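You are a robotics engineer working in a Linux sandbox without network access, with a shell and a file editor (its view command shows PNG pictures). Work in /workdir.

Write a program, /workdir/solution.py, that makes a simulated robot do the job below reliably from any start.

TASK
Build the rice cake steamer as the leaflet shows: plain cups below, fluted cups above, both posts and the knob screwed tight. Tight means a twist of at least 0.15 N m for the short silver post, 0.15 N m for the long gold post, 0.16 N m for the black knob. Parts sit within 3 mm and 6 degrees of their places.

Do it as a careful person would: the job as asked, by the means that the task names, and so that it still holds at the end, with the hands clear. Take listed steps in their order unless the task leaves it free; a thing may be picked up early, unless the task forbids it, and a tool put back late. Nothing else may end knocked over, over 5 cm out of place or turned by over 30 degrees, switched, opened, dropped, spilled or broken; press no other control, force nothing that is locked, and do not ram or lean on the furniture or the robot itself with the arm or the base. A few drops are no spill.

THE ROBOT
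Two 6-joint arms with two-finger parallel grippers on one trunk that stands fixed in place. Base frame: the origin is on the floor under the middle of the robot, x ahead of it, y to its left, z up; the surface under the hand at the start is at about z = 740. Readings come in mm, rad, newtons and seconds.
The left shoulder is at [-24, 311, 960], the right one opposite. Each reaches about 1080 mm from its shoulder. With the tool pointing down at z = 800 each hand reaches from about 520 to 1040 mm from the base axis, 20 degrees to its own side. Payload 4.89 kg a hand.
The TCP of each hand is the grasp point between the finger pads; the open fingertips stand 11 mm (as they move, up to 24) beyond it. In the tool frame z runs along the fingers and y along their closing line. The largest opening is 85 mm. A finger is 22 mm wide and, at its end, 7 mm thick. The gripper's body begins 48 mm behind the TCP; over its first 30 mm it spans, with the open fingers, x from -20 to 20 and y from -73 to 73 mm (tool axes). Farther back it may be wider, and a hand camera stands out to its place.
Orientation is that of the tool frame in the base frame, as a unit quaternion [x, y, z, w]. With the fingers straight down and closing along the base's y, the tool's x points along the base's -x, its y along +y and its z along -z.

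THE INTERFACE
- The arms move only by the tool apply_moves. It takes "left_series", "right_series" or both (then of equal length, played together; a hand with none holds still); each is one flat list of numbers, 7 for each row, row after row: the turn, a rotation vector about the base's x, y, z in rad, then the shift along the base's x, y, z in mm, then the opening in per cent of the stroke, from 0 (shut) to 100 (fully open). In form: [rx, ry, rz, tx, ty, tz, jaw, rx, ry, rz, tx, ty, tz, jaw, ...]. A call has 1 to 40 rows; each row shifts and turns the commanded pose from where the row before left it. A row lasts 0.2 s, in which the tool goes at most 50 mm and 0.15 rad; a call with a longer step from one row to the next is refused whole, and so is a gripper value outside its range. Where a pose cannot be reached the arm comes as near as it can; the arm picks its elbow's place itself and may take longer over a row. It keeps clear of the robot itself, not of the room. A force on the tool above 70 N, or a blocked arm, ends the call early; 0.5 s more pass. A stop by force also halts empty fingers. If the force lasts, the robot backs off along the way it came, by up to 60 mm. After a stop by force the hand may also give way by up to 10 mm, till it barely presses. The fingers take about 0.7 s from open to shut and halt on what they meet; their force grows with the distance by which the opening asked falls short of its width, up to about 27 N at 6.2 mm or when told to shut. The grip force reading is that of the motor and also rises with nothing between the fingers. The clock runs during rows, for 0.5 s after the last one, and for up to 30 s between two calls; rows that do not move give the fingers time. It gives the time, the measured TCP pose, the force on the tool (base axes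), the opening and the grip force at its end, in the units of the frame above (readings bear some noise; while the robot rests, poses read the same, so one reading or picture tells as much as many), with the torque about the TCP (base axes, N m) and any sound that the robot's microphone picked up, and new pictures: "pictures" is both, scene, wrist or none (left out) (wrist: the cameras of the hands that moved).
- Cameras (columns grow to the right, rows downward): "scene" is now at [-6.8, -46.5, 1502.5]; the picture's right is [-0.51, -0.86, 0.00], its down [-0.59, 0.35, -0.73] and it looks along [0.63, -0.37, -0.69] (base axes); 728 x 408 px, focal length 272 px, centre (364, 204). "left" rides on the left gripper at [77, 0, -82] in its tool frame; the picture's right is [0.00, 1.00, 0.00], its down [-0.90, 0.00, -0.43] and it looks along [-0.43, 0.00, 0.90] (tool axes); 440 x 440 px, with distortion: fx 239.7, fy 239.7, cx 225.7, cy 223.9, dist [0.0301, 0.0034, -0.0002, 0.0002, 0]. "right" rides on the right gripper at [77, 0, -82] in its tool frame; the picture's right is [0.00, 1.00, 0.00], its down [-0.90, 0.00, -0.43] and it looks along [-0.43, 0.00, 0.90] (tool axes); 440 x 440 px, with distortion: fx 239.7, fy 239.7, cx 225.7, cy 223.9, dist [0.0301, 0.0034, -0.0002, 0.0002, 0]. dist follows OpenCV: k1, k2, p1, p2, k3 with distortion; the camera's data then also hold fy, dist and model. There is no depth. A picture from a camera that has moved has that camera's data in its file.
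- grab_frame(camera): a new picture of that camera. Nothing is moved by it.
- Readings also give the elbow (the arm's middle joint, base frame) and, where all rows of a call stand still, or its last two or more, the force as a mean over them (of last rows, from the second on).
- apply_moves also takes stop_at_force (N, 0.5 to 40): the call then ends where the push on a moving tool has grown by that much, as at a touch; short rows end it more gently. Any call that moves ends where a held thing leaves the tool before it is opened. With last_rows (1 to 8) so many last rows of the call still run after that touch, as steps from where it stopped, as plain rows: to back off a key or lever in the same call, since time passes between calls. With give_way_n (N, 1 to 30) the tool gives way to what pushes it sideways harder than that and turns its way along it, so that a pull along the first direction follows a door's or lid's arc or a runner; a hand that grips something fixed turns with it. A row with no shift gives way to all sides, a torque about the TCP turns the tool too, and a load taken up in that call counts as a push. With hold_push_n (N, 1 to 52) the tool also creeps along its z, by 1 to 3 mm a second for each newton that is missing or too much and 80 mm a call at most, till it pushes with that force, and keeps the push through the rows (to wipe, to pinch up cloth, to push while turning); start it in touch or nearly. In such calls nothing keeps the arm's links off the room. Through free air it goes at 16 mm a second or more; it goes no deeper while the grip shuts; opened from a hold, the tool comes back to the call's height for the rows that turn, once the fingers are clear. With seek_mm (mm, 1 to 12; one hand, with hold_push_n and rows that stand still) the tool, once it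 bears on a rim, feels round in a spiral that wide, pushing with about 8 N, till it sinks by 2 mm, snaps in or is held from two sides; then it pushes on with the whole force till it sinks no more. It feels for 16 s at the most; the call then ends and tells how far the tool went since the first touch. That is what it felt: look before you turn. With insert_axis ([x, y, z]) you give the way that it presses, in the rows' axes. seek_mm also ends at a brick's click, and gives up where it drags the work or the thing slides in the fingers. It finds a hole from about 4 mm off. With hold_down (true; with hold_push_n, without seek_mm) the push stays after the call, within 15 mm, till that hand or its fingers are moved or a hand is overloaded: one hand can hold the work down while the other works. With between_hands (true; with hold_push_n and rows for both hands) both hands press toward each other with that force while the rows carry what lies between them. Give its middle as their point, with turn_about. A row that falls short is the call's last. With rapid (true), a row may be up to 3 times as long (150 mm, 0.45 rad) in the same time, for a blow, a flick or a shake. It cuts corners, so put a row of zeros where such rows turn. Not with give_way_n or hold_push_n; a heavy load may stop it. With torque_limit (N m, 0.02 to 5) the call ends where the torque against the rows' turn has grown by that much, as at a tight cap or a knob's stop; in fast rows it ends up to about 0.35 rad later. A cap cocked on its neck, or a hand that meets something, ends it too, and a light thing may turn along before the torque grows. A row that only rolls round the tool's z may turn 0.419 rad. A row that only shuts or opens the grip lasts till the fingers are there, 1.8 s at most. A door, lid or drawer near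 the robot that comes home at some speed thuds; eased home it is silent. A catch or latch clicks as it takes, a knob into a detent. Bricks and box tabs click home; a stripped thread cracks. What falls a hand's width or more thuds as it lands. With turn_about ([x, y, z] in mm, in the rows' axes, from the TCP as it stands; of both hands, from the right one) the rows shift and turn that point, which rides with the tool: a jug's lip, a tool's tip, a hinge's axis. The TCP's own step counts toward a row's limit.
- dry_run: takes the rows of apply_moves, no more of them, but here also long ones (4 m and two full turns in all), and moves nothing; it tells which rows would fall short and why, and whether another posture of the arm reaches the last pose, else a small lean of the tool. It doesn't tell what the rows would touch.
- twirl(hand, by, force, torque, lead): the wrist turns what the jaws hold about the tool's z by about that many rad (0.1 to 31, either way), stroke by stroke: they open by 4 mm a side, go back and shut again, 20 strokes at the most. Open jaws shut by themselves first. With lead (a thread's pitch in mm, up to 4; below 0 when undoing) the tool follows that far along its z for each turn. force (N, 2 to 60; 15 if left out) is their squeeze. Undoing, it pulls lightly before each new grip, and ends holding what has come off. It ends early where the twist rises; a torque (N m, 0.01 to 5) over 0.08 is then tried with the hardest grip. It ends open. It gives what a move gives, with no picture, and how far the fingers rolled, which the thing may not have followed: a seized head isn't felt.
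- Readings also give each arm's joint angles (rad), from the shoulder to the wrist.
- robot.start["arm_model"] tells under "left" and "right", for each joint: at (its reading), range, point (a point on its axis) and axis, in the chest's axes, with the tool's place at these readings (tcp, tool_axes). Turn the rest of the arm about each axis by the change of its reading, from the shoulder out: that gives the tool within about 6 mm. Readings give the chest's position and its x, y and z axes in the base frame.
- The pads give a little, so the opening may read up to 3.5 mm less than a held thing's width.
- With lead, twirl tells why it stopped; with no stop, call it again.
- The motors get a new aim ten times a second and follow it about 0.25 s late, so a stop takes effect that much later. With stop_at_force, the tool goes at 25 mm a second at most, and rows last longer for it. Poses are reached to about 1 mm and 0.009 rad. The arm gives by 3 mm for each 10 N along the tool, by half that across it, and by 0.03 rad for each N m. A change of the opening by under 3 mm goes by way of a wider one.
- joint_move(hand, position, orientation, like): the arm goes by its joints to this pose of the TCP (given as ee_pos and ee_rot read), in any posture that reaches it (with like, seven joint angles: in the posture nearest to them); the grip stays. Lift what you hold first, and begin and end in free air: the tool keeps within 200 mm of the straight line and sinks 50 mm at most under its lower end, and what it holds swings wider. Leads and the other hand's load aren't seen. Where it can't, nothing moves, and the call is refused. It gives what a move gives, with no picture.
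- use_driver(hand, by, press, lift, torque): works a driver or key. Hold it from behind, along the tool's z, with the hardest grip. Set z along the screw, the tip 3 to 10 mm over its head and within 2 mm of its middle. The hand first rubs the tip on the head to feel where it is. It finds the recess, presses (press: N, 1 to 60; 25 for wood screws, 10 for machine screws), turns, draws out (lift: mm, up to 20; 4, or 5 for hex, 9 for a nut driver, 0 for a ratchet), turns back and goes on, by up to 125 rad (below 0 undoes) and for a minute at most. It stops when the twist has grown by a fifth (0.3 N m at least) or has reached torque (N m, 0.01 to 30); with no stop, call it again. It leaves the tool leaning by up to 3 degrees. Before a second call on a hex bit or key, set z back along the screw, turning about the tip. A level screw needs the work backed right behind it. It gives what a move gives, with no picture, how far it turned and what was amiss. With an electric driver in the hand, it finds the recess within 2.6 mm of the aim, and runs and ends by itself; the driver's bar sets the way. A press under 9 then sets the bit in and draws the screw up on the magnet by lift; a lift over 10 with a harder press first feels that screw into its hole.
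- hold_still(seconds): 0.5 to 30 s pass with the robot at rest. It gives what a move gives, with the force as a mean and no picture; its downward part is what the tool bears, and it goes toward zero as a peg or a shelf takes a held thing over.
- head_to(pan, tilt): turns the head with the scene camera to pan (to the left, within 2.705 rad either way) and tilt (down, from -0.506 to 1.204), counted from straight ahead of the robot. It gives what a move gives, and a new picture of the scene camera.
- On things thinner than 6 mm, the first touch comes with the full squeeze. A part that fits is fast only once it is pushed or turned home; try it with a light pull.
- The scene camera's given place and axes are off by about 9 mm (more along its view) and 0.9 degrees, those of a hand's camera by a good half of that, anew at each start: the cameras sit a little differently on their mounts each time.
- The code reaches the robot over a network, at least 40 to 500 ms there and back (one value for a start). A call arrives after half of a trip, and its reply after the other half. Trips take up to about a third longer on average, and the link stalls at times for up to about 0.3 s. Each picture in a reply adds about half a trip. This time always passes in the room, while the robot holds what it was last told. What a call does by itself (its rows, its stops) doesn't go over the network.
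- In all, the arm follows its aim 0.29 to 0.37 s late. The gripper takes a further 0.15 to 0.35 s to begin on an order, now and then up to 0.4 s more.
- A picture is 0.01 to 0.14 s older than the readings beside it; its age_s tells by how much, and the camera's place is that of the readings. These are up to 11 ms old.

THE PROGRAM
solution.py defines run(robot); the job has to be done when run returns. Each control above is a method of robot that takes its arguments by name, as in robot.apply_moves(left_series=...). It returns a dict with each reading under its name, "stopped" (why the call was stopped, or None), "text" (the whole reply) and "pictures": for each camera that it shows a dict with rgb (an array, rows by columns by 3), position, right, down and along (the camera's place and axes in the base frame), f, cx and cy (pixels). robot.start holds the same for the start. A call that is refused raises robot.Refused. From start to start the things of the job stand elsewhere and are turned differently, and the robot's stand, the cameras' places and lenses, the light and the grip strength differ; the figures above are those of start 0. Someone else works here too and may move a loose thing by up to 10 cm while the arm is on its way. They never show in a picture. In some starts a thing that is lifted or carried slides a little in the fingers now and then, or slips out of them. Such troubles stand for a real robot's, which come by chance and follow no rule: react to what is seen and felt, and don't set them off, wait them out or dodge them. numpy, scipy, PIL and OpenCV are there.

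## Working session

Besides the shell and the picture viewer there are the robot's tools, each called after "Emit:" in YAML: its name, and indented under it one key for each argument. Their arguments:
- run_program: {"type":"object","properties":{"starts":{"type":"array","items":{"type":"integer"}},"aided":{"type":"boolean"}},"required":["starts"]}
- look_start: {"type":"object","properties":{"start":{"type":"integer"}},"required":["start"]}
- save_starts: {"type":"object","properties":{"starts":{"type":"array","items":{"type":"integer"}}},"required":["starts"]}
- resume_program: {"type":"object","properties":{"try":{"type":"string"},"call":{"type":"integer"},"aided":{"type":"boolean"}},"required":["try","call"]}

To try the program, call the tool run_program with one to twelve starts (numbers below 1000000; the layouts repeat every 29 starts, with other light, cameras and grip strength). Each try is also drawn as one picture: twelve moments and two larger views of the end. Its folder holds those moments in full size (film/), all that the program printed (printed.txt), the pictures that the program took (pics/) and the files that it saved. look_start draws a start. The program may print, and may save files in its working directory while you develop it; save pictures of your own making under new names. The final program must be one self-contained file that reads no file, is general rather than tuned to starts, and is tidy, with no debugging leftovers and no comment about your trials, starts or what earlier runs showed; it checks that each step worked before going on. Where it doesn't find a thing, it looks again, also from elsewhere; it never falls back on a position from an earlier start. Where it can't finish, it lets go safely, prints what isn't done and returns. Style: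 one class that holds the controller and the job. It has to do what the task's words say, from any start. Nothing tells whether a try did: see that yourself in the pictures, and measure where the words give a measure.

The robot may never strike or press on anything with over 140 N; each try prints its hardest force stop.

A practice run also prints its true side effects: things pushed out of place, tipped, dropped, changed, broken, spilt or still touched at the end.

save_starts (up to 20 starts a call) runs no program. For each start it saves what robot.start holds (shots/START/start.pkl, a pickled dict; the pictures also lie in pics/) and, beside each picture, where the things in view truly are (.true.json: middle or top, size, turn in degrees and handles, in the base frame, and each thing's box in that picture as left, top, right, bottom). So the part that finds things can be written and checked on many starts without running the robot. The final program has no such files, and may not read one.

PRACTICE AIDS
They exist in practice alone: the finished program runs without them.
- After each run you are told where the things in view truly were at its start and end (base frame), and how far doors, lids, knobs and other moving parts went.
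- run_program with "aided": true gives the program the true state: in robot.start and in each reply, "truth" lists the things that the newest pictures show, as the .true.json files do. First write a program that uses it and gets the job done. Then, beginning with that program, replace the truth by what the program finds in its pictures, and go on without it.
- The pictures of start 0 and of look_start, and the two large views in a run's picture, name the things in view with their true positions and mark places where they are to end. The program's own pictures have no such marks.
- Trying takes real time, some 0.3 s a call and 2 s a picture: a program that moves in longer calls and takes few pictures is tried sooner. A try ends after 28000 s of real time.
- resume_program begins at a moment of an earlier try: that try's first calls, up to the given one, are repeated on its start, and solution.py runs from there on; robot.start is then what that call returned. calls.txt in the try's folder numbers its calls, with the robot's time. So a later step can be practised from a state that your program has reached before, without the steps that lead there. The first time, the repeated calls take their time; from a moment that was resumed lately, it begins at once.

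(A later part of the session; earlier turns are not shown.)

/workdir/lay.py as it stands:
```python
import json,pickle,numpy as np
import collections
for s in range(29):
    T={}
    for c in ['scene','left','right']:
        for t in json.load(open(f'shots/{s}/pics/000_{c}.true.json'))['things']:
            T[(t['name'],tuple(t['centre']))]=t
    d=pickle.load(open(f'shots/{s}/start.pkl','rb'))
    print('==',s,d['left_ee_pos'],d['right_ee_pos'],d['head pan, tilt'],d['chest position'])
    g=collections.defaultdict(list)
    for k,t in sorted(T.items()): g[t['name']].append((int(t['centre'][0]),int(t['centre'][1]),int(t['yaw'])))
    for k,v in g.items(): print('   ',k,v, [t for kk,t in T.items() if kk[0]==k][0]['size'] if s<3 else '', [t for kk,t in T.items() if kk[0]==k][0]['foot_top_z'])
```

View /workdir/pics/m0.png

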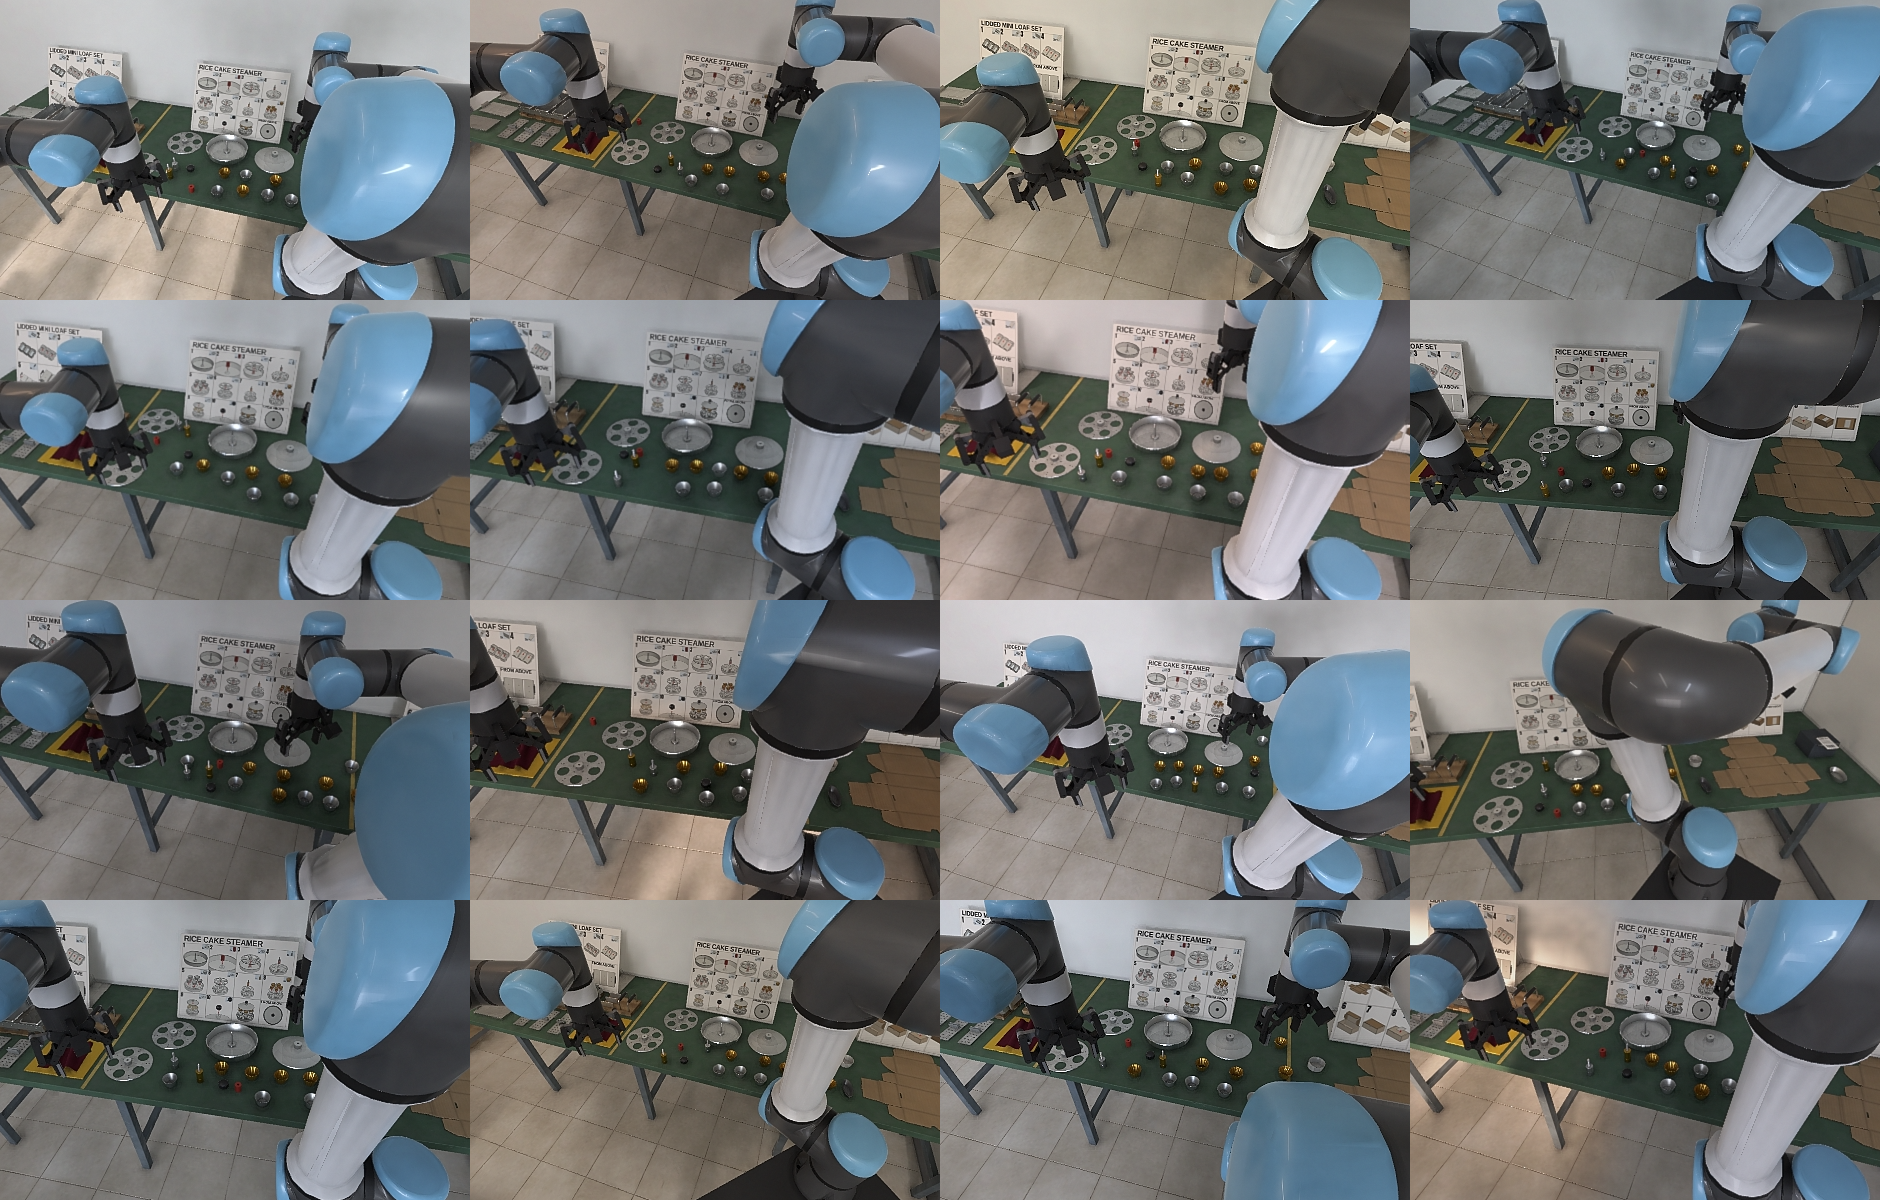

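```bash
cd /workdir; python3 lay.py | tail -85 | grep -v cup; cat > base.py <<'E'
import numpy as np, cv2, pickle
from scipy.spatial.transform import Rotation as Rot

def down(yaw=0.0, pitch=0.0):
    """tool down; yaw = heading the camera looks towards; pitch>0 tips the fingers forward"""
    return Rot.from_euler('z', yaw) * Rot.from_euler('y', -pitch) * Rot.from_quat([0, 1, 0, 0])

class B:
    def __init__(s, robot):
        s.r = robot; s.last = robot.start
        s.pos = {h: np.array(s.last[h + '_ee_pos'], float) for h in ('left', 'right')}
        s.rot = {h: Rot.from_quat(s.last[h + '_ee_rot']) for h in ('left', 'right')}
        s.jaw = {h: 100.0 for h in ('left', 'right')}
        s.n = 0
    def sync(s, h):
        s.pos[h] = np.array(s.last[h + '_ee_pos'], float); s.rot[h] = Rot.from_quat(s.last[h + '_ee_rot'])
    def rows(s, h, pos, rot, jaw, step, astep=0.14):
        d = np.array(pos, float) - s.pos[h]; rv = (rot * s.rot[h].inv()).as_rotvec()
        n = max(1, int(np.ceil(max(np.linalg.norm(d) / step, np.linalg.norm(rv) / astep))))
        return [[*(rv / n), *(d / n), jaw]] * n
    def go(s, h, pos=None, rot=None, jaw=None, step=45, hold=0, **kw):
        pos = s.pos[h] if pos is None else np.array(pos, float)
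        rot = s.rot[h] if rot is None else rot
        if jaw is not None: s.jaw[h] = jaw
        rows = s.rows(h, pos, rot, s.jaw[h], step) + [[0]*6+[s.jaw[h]]]*hold
        for i in range(0, len(rows), 40):
            s.last = s.r.apply_moves(**{h + '_series': [float(v) for r in rows[i:i+40] for v in r]}, **kw)
            if s.last['stopped']: break
        s.pos[h], s.rot[h] = pos, rot
        err = np.array(s.last[h + '_ee_pos']) - pos
        if s.last['stopped'] or np.linalg.norm(err) > 3:
            print('STOP', s.last['stopped'], err.round(1)); s.sync(h)
        return s.last
    def pic(s, cam, name=None):
        r = s.r.grab_frame(camera=cam)
        s.n += 1
        r = dict(r); r['last'] = {k: v for k, v in s.last.items() if k != 'pictures'}
        pickle.dump(r, open(f'p{s.n:03d}_{name or cam}.pkl', 'wb'))
        return r['pictures'][cam]
    def camgo(s, h, cam, yaw, pitch):
        R = down(yaw, pitch)
        return s.go(h, np.array(cam, float) - R.apply([77, 0, -82]), R)
E
cat base.py > solution.py; cat >> solution.py <<'E'
def uv(u,v,z): return np.array([(u+v)/2**.5,(v-u)/2**.5,z])
def run(robot):
    b=B(robot); Y=-np.pi/4; h='right'
    print(b.go('left',[500,250,1050])['text'])
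    b.camgo(h,uv(680,216,1200),Y,-0.2); b.pic(h)
    b.pic('scene')
    b.camgo(h,uv(830,216,980),Y,0.7); b.pic(h)
    print(b.last['text'])
    for v in (130,216,300):
        b.camgo(h,uv(900,v,960),Y,0.75); b.pic(h)
    for v in (300,216,130):
        b.camgo(h,uv(890,v,905),Y,0.65); b.pic(h)
    b.camgo(h,uv(800,216,1000),Y,0.0); 
    for u,v in ((830,20),(830,216),(830,415),(690,545),(640,380),(640,200),(620,0)):
        b.camgo(h,uv(u,v,930),Y,0.0); b.pic(h)
    print(b.last['text'])
    print(robot.start['truth'])
E
```

```text
    red spacer [(632, -310, 106)]  [740.0, 764.0]
    short silver post [(717, -242, 85)]  [740.0, 803.0]
    steamer water pan [(767, -463, -135)]  [740.0, 801.0]
== 19 [472.2, -44.7, 992.8] [352.4, -492.0, 1006.5] [-0.511, 0.785] [0.0, -0.0, 960.1]
    cone drip cover [(628, -629, 134)]  [740.0, 778.0]
    five-hole plate [(832, -121, 164), (925, -352, -134)]  [740.0, 756.0]
    red spacer [(789, -285, 138)]  [740.0, 764.0]
    short silver post [(1011, -198, -5)]  [740.0, 803.0]
    steamer water pan [(767, -460, 132)]  [740.0, 801.0]
== 20 [559.2, -38.7, 1041.2] [441.3, -469.9, 1074.0] [-0.469, 0.794] [0.0, -0.3, 960.1]
    cone drip cover [(629, -640, 133)]  [740.0, 778.0]
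    five-hole plate [(876, -143, 140), (933, -346, -135)]  [740.0, 756.0]
    red spacer [(681, -241, 115)]  [740.0, 764.0]
    short silver post [(1095, -308, -61)]  [740.0, 803.0]
    steamer water pan [(778, -480, -131)]  [740.0, 801.0]
== 21 [559.8, -29.5, 1025.2] [530.6, -576.9, 1022.4] [-0.468, 0.813] [0.2, -0.0, 959.9]
    cone drip cover [(621, -637, 135)]  [740.0, 778.0]
    five-hole plate [(873, -105, -33), (946, -330, -136)]  [740.0, 756.0]
    red spacer [(528, -431, -53)]  [740.0, 764.0]
    short silver post [(793, -224, 42)]  [740.0, 803.0]
    steamer water pan [(776, -461, -132)]  [740.0, 801.0]
== 22 [558.2, -52.7, 1018.7] [458.5, -594.0, 1068.3] [-0.48, 0.808] [-0.0, 0.0, 960.1]
    cone drip cover [(620, -626, 130)]  [740.0, 778.0]
    five-hole plate [(865, -142, -51), (933, -346, -135)]  [740.0, 756.0]
    red spacer [(722, -225, 155)]  [740.0, 764.0]
    short silver post [(745, -329, -1)]  [740.0, 803.0]
    steamer water pan [(765, -487, -133)]  [740.0, 801.0]
== 23 [557.9, -53.9, 1034.2] [434.5, -484.8, 1054.9] [-0.593, 0.778] [0.0, 0.2, 960.1]
    cone drip cover [(597, -662, 139)]  [740.0, 778.0]
    five-hole plate [(794, -171, 137), (911, -364, -131)]  [740.0, 756.0]
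    red spacer [(708, -260, 158)]  [740.0, 764.0]
    short silver post [(641, -397, -44)]  [740.0, 803.0]
    steamer water pan [(732, -499, -135)]  [740.0, 801.0]
== 24 [557.0, -63.9, 1058.7] [364.9, -494.4, 989.2] [-0.569, 0.773] [-0.0, 0.0, 960.1]
    cone drip cover [(623, -628, 134)]  [740.0, 778.0]
    five-hole plate [(884, -156, -110), (933, -346, -135)]  [740.0, 756.0]
    red spacer [(722, -248, -54)]  [740.0, 764.0]
    short silver post [(699, -352, 109)]  [740.0, 803.0]
    steamer water pan [(783, -464, -141)]  [740.0, 801.0]
== 25 [560.6, -5.0, 1064.1] [507.8, -527.6, 1085.2] [-0.482, 0.812] [-0.1, -0.2, 960.0]
    cone drip cover [(615, -641, 57)]  [740.0, 778.0]
    five-hole plate [(890, -122, -46), (942, -336, -137)]  [740.0, 756.0]
    red spacer [(699, -355, 139)]  [740.0, 764.0]
    short silver post [(729, -299, -30)]  [740.0, 803.0]
    steamer water pan [(766, -476, -137)]  [740.0, 801.0]
== 26 [557.2, -63.1, 1025.3] [496.5, -612.9, 1067.1] [-0.543, 0.784] [0.0, 0.1, 960.1]
    cone drip cover [(619, -654, 136)]  [740.0, 778.0]
    five-hole plate [(852, -151, -137), (939, -324, -140)]  [740.0, 756.0]
    red spacer [(701, -197, 64)]  [740.0, 764.0]
    short silver post [(517, -436, 152)]  [740.0, 803.0]
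    steamer water pan [(782, -468, -138)]  [740.0, 801.0]
== 27 [381.6, -71.2, 1078.3] [360.9, -496.0, 1086.2] [-0.445, 0.831] [-0.1, 0.0, 959.9]
    cone drip cover [(626, -633, 135)]  [740.0, 778.0]
    five-hole plate [(837, -174, 141), (933, -346, -135)]  [740.0, 756.0]
    red spacer [(699, -310, -109)]  [740.0, 764.0]
    short silver post [(736, -280, 46)]  [740.0, 803.0]
    steamer water pan [(773, -469, -134)]  [740.0, 801.0]
== 28 [558.0, -53.1, 1033.5] [310.7, -783.1, 1072.6] [-0.698, 0.592] [0.2, -0.1, 960.0]
    cone drip cover [(580, -675, -49)]  [740.0, 778.0]
    five-hole plate [(849, -191, -110), (898, -382, -135)]  [740.0, 756.0]
    red spacer [(773, -330, 27)]  [740.0, 764.0]
    short silver post [(651, -288, 3)]  [740.0, 803.0]
    steamer water pan [(743, -496, -140)]  [740.0, 801.0]
```

Emit:
run_program:
  starts: [0]
  aided: true

```text
start 0: the program ran to its end; ended at 33 s after 33 calls; force stops 0; side effects: none; picture: runs/004_start0/film.png
truly, at the start (base frame, mm): steamer water pan middle [783.0, -477.0, 770.0], turned -135.0 degrees; red spacer middle [653.0, -255.0, 752.0], turned 28.0 degrees; five-hole plate middle [933.0, -346.0, 748.0], turned -135.0 degrees; plain silver cup middle [589.0, -329.0, 753.0], turned -47.0 degrees; plain silver cup middle [375.0, -615.0, 753.0], turned 169.0 degrees; plain silver cup middle [483.0, -476.0, 753.0], turned -177.0 degrees; plain silver cup middle [608.0, -462.0, 753.0], turned 49.0 degrees; plain silver cup middle [421.0, -534.0, 753.0], turned 162.0 degrees; five-hole plate middle [892.0, -121.0, 748.0], turned 150.0 degrees; fluted gold cup middle [660.0, -398.0, 753.0], turned 41.0 degrees; fluted gold cup middle [545.0, -410.0, 753.0], turned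 20.0 degrees; fluted gold cup middle [526.0, -544.0, 753.0], turned -140.0 degrees; fluted gold cup middle [432.0, -697.0, 753.0], turned 86.0 degrees; fluted gold cup middle [619.0, -809.0, 753.0], turned -21.0 degrees; cone drip cover middle [640.0, -623.0, 759.0], turned 128.0 degrees; short silver post middle [791.0, -247.0, 771.0], turned -24.0 degrees
truly, at the end (base frame, mm): steamer water pan middle [783.0, -477.0, 770.0], turned -135.0 degrees; red spacer middle [653.0, -255.0, 752.0], turned 28.0 degrees; five-hole plate middle [933.0, -346.0, 748.0], turned -135.0 degrees; plain silver cup middle [589.0, -329.0, 753.0], turned -47.0 degrees; plain silver cup middle [375.0, -615.0, 753.0], turned 169.0 degrees; plain silver cup middle [483.0, -476.0, 753.0], turned -177.0 degrees; plain silver cup middle [608.0, -462.0, 753.0], turned 49.0 degrees; plain silver cup middle [421.0, -534.0, 753.0], turned 162.0 degrees; five-hole plate middle [892.0, -121.0, 748.0], turned 150.0 degrees; fluted gold cup middle [660.0, -398.0, 753.0], turned 41.0 degrees; fluted gold cup middle [545.0, -410.0, 753.0], turned 20.0 degrees; fluted gold cup middle [526.0, -544.0, 753.0], turned -140.0 degrees; fluted gold cup middle [432.0, -697.0, 753.0], turned 86.0 degrees; cone drip cover middle [640.0, -623.0, 759.0], turned 128.0 degrees; short silver post middle [791.0, -247.0, 771.0], turned -24.0 degrees; long gold post middle [758.0, -212.0, 776.0], turned -55.0 degrees
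.316]
chest position: [-0.1, -0.2, 959.8]
chest axes: [[1.0, -0.0001, 0.0], [0.0001, 1.0, 0.0001], [0.0, -0.0001, 1.0]]
head pan, tilt: [-0.531, 0.757]
[{'name': 'steamer water pan', 'centre': [783.0, -477.0, 770.0], 'size': [174.0, 174.0, 61.0], 'yaw': -135.0, 'tilt': 0, 'foot_top_z': [740.0, 801.0]}, {'name': 'red spacer', 'centre': [653.0, -255.0, 752.0], 'size': [20.0, 20.0, 24.0], 'yaw': 28.0, 'tilt': 0, 'foot_top_z': [740.0, 764.0]}, {'name': 'five-hole plate', 'centre': [933.0, -346.0, 748.0], 'size': [156.0, 156.0, 16.0], 'yaw': -135.0, 'tilt': 0, 'foot_top_z': [740.0, 756.0]}, {'name': 'plain silver cup', 'centre': [589.0, -329.0, 753.0], 'size': [45.0, 45.0, 26.0], 'yaw': -47.0, 'tilt': 0, 'foot_top_z': [740.0, 766.0]}, {'name': 'plain silver cup', 'centre': [375.0, -615.0, 753.0], 'size': [45.0, 45.0, 26.0], 'yaw': 169.0, 'tilt': 0, 'foot_top_z': [740.0, 766.0]}, {'name': 'plain silver cup', 'centre': [483.0, -476.0, 753.0], 'size': [45.0, 45.0, 26.0], 'yaw': -177.0, 'tilt': 0, 'foot_top_z': [740.0, 766.0]}, {'name': 'plain silver cup', 'centre': [608.0, -462.0, 753.0], 'size': [45.0, 45.0, 26.0], 'yaw': 49.0, 'tilt': 0, 'foot_top_z': [740.0, 766.0]}, {'name': 'plain silver cup', 'centre': [421.0, -534.0, 753.0], 'size': [45.0, 45.0, 26.0], 'yaw': 162.0, 'tilt': 0, 'foot_top_z': [740.0, 766.0]}, {'name': 'five-hole plate', 'centre': [892.0, -121.0, 748.0], 'size': [156.0, 156.0, 16.0], 'yaw': 150.0, 'tilt': 0, 'foot_top_z': [740.0, 756.0]}, {'name': 'fluted gold cup', 'centre': [660.0, -398.0, 753.0], 'size': [45.0, 45.0, 26.0], 'yaw': 41.0, 'tilt': 0, 'foot_top_z': [740.0, 766.0]}, {'name': 'fluted gold cup', 'centre': [545.0, -410.0, 753.0], 'size': [45.0, 45.0, 26.0], 'yaw': 20.0, 'tilt': 0, 'foot_top_z': [740.0, 766.0]}, {'name': 'fluted gold cup', 'centre':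 [526.0, -544.0, 753.0], 'size': [45.0, 45.0, 26.0], 'yaw': -140.0, 'tilt': 0, 'foot_top_z': [740.0, 766.0]}, {'name': 'fluted gold cup', 'centre': [432.0, -697.0, 753.0], 'size': [45.0, 45.0, 26.0], 'yaw': 86.0, 'tilt': 0, 'foot_top_z': [740.0, 766.0]}, {'name': 'fluted gold cup', 'centre': [619.0, -809.0, 753.0], 'size': [45.0, 45.0, 26.0], 'yaw': -21.0, 'tilt': 0, 'foot_top_z': [740.0, 766.0]}, {'name': 'cone drip cover', 'centre': [640.0, -623.0, 759.0], 'size': [164.0, 164.0, 38.0], 'yaw': 128.0, 'tilt': 0, 'foot_top_z': [740.0, 778.0]}, {'name': 'short silver post', 'centre': [791.0, -247.0, 771.0], 'size': [22.0, 22.0, 63.0], 'yaw': -24.0, 'tilt': 0, 'foot_top_z': [740.0, 803.0]}]
```

```bash
cd /workdir; ls runs/004_start0 runs/004_start0/pics; head -c 2500 runs/004_start0/printed.txt; cat runs/004_start0/calls.txt | head -20
```

```text
runs/004_start0:
calls.txt
film
film.png
p001_right.pkl
p002_scene.pkl
p003_right.pkl
p004_right.pkl
p005_right.pkl
p006_right.pkl
p007_right.pkl
p008_right.pkl
p009_right.pkl
p010_right.pkl
p011_right.pkl
p012_right.pkl
p013_right.pkl
p014_right.pkl
p015_right.pkl
p016_right.pkl
pics
printed.txt
solution.py

runs/004_start0/pics:
000_left.json
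000_left.png
000_right.json
000_right.png
000_scene.json
000_scene.png
003_right.json
003_right.png
004_scene.json
004_scene.png
006_right.json
006_right.png
008_right.json
008_right.png
011_right.json
011_right.png
013_right.json
013_right.png
015_right.json
015_right.png
018_right.json
018_right.png
020_right.json
020_right.png
023_right.json
023_right.png
026_right.json
026_right.png
028_right.json
028_right.png
030_right.json
030_right.png
033_right.json
033_right.png
035_right.json
035_right.png
037_right.json
037_right.png
STOP None [0.2 4.1 2. ]
clock: 2.3
left_ee_pos: [500.2, 254.1, 1052.0]
left_ee_rot: [0.0, 1.0, -0.002, 0.0]
left_wrist_force: [0.1, 0.4, 0.7]
left_wrist_torque: [0.0, 0.0, 0.01]
left_width: 85.5
left_gripper_force: 0.2
left_joint angles: [0.07, -0.073, 0.0, 1.874, 1.803, 1.567, 0.07]
left_elbow: [26.3, 413.8, 1383.5]
right_ee_pos: [413.1, -542.1, 1009.4]
right_ee_rot: [0.0, 1.0, 0.0, 0.0]
right_wrist_force: [0.3, 0.2, -0.2]
right_wrist_torque: [-0.03, -0.02, 0.0]
right_width: 85.1
right_gripper_force: 0.1
right_joint angles: [-0.7, -0.302, 0.0, 2.168, 1.868, 1.571, -0.7]
right_elbow: [-32.9, -333.9, 1368.8]
left joints allow a turn about the tool's z of: [3.142, -2.967]
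chest position: [-0.1, -0.1, 959.8]
chest axes: [[1.0, 0.0001, 0.0], [-0.0001, 1.0, 0.0], [0.0, 0.0, 1.0]]
head pan, tilt: [-0.531, 0.757]
clock: 7.1
left_ee_pos: [499.8, 253.9, 1052.1]
left_ee_rot: [0.0, 1.0, 0.0, 0.0]
left_wrist_force: [-0.4, 0.2, -0.4]
left_wrist_torque: [0.0, -0.02, 0.02]
left_width: 85.5
left_gripper_force: 0.0
left_joint angles: [0.073, -0.073, 0.0, 1.874, 1.801, 1.571, 0.073]
left_elbow: [29.0, 413.8, 1384.9]
right_ee_pos: [819.4, -511.9, 968.7]
right_ee_rot: [0.362, 0.868, -0.13, 0.313]
right_wrist_force: [0.2, 1.0, 0.7]
right_wrist_torque: [0.02, 0.0, 0.01]
right_width: 85.1
right_gripper_force: 0.1
right_joint angles: [-0.182, 0.569, 0.0, 1.593, 2.761, 1.943, 0.494]
right_elbow: [289.2, -451.5, 1315.2]
right joints allow a turn about the tool's z of: [2.443, -3.491]
chest position: [-0.2, 0.0, 959.8]
chest axes: [[1.0, 0.0, 0.0001], [0.0, 1.0, -0.0001], [-0.0001, 0.0001, 1.0]]
head pan, tilt: [-0.531, 0.757]
STOP None [2.2 0.1 2.5]
STOP None [-2.7 -2.6  0. ]
STOP None [-0.7  2.5 -1.9]
STOP None [ 1.7 -5.3 -0.4]
STOP None [0.3 4.6 2.7]
STOP None [ 1.   1.1 -2.9]
STOP None [-3.3 -3.3  0.8]
STOP None [4.2 1.8 1.5]
STOP None [-0.6 -2.2 -4.4]
STOP None [-3.3  0.5  0.8]
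clock: 32.9
left_ee_pos: [499.8, 253.7, 1052.1]
left_ee_rot: [0.0, 1.0, 0.0, 0.0]
left_wrist_force: [-0.3, 0.2, 0.0]
left_wrist_torque: [0.04, 0.02, 0.01]
left_width: 85.5
left_gripper_force: 0.1
left_joint angles: [0.072, -0.073, 0.0, 1.874, 1.801, 1.571, 0.072]
left_elbow: [27.9, 414.8, 1384.8]
right_ee_pos: [494.2, -493.2, 850.6]
right_ee_rot: [0.383, 0.924, 0.0, -0.001]
right_wrist_force: [0.4, -0.7, 0.5]
right_wrist_torque: [0.02, 0.01, 0.04]
right_width: 85.1
right_gripper_force: 0.0
right_joint angles: [-0.476, 0.129, 0.0, 2.269, 2.396, 1.571, 0.311]
right_elbow: [111.2, -436.9, 1384.5]
right join1 2.3 s apply_moves
2 4.8 s apply_moves
3 4.9 s grab_frame
4 5.0 s grab_frame
5 7.1 s apply_moves
6 7.2 s grab_frame
7 9.4 s apply_moves
8 9.5 s grab_frame
9 10.7 s apply_moves
10 10.7 s grab_frame
11 12.7 s apply_moves
12 12.8 s grab_frame
13 13.9 s apply_moves
14 13.9 s grab_frame
15 15.9 s apply_moves
16 16.0 s grab_frame
17 17.1 s apply_moves
18 17.2 s grab_frame
19 18.9 s apply_moves
20 20.6 s apply_moves
```

View /workdir/runs/004_start0/film.png

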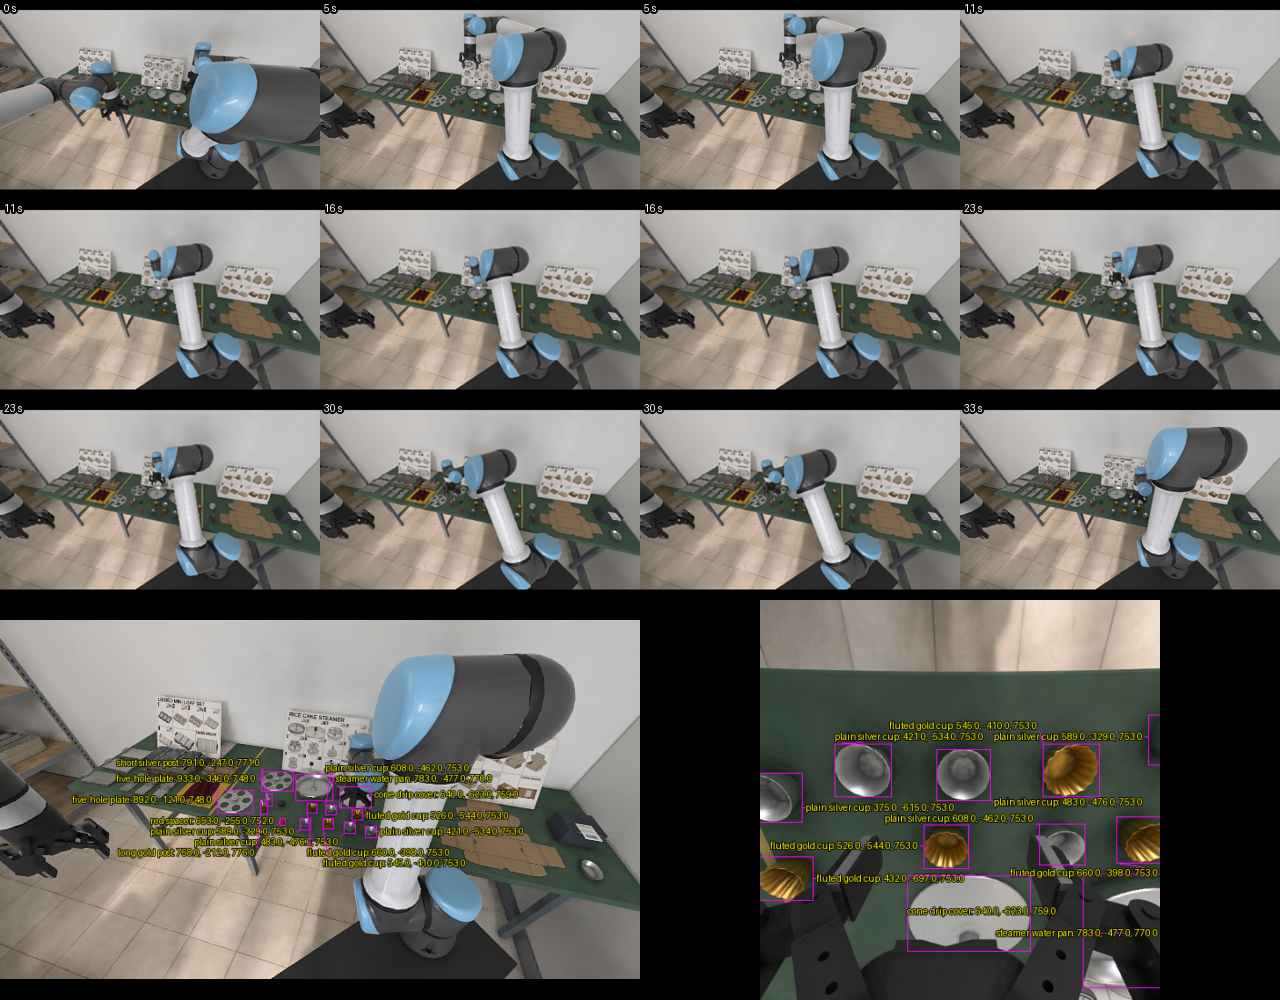

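```bash
cd /workdir; cat > mont.py <<'E'
import sys,cv2,numpy as np,pickle,glob
def load(f):
    if f.endswith('.pkl'):
        r=pickle.load(open(f,'rb')); return cv2.cvtColor(list(r['pictures'].values())[0]['rgb'],cv2.COLOR_RGB2BGR)
    return cv2.imread(f)
out,cols,scale,flip=sys.argv[1],int(sys.argv[2]),float(sys.argv[3]),int(sys.argv[4])
ims=[]
for f in sys.argv[5:]:
    im=load(f)
    if flip: im=im[::-1,::-1]
    im=cv2.resize(im,None,fx=scale,fy=scale,interpolation=cv2.INTER_CUBIC if scale>1 else cv2.INTER_AREA)
    cv2.putText(im,f.split('/')[-1][:28],(3,14),0,0.5,(0,255,255),1)
    ims.append(im)
H=max(i.shape[0] for i in ims);W=max(i.shape[1] for i in ims)
ims=[cv2.copyMakeBorder(i,0,H-i.shape[0],0,W-i.shape[1],0) for i in ims]
while len(ims)%cols: ims.append(ims[0]*0)
cv2.imwrite(out,np.vstack([np.hstack(ims[i:i+cols]) for i in range(0,len(ims),cols)]))
E
R=runs/004_start0; python3 mont.py pics/a.png 2 2 1 $R/p001* $R/p003* $R/p004* $R/p006*;  python3 mont.py pics/b.png 2 2 1 $R/p005* $R/p007* $R/p008* $R/p009*; python3 mont.py pics/c.png 2 2 1 $R/p010* $R/p011* $R/p012* $R/p013*
```

```text
(no output)
```

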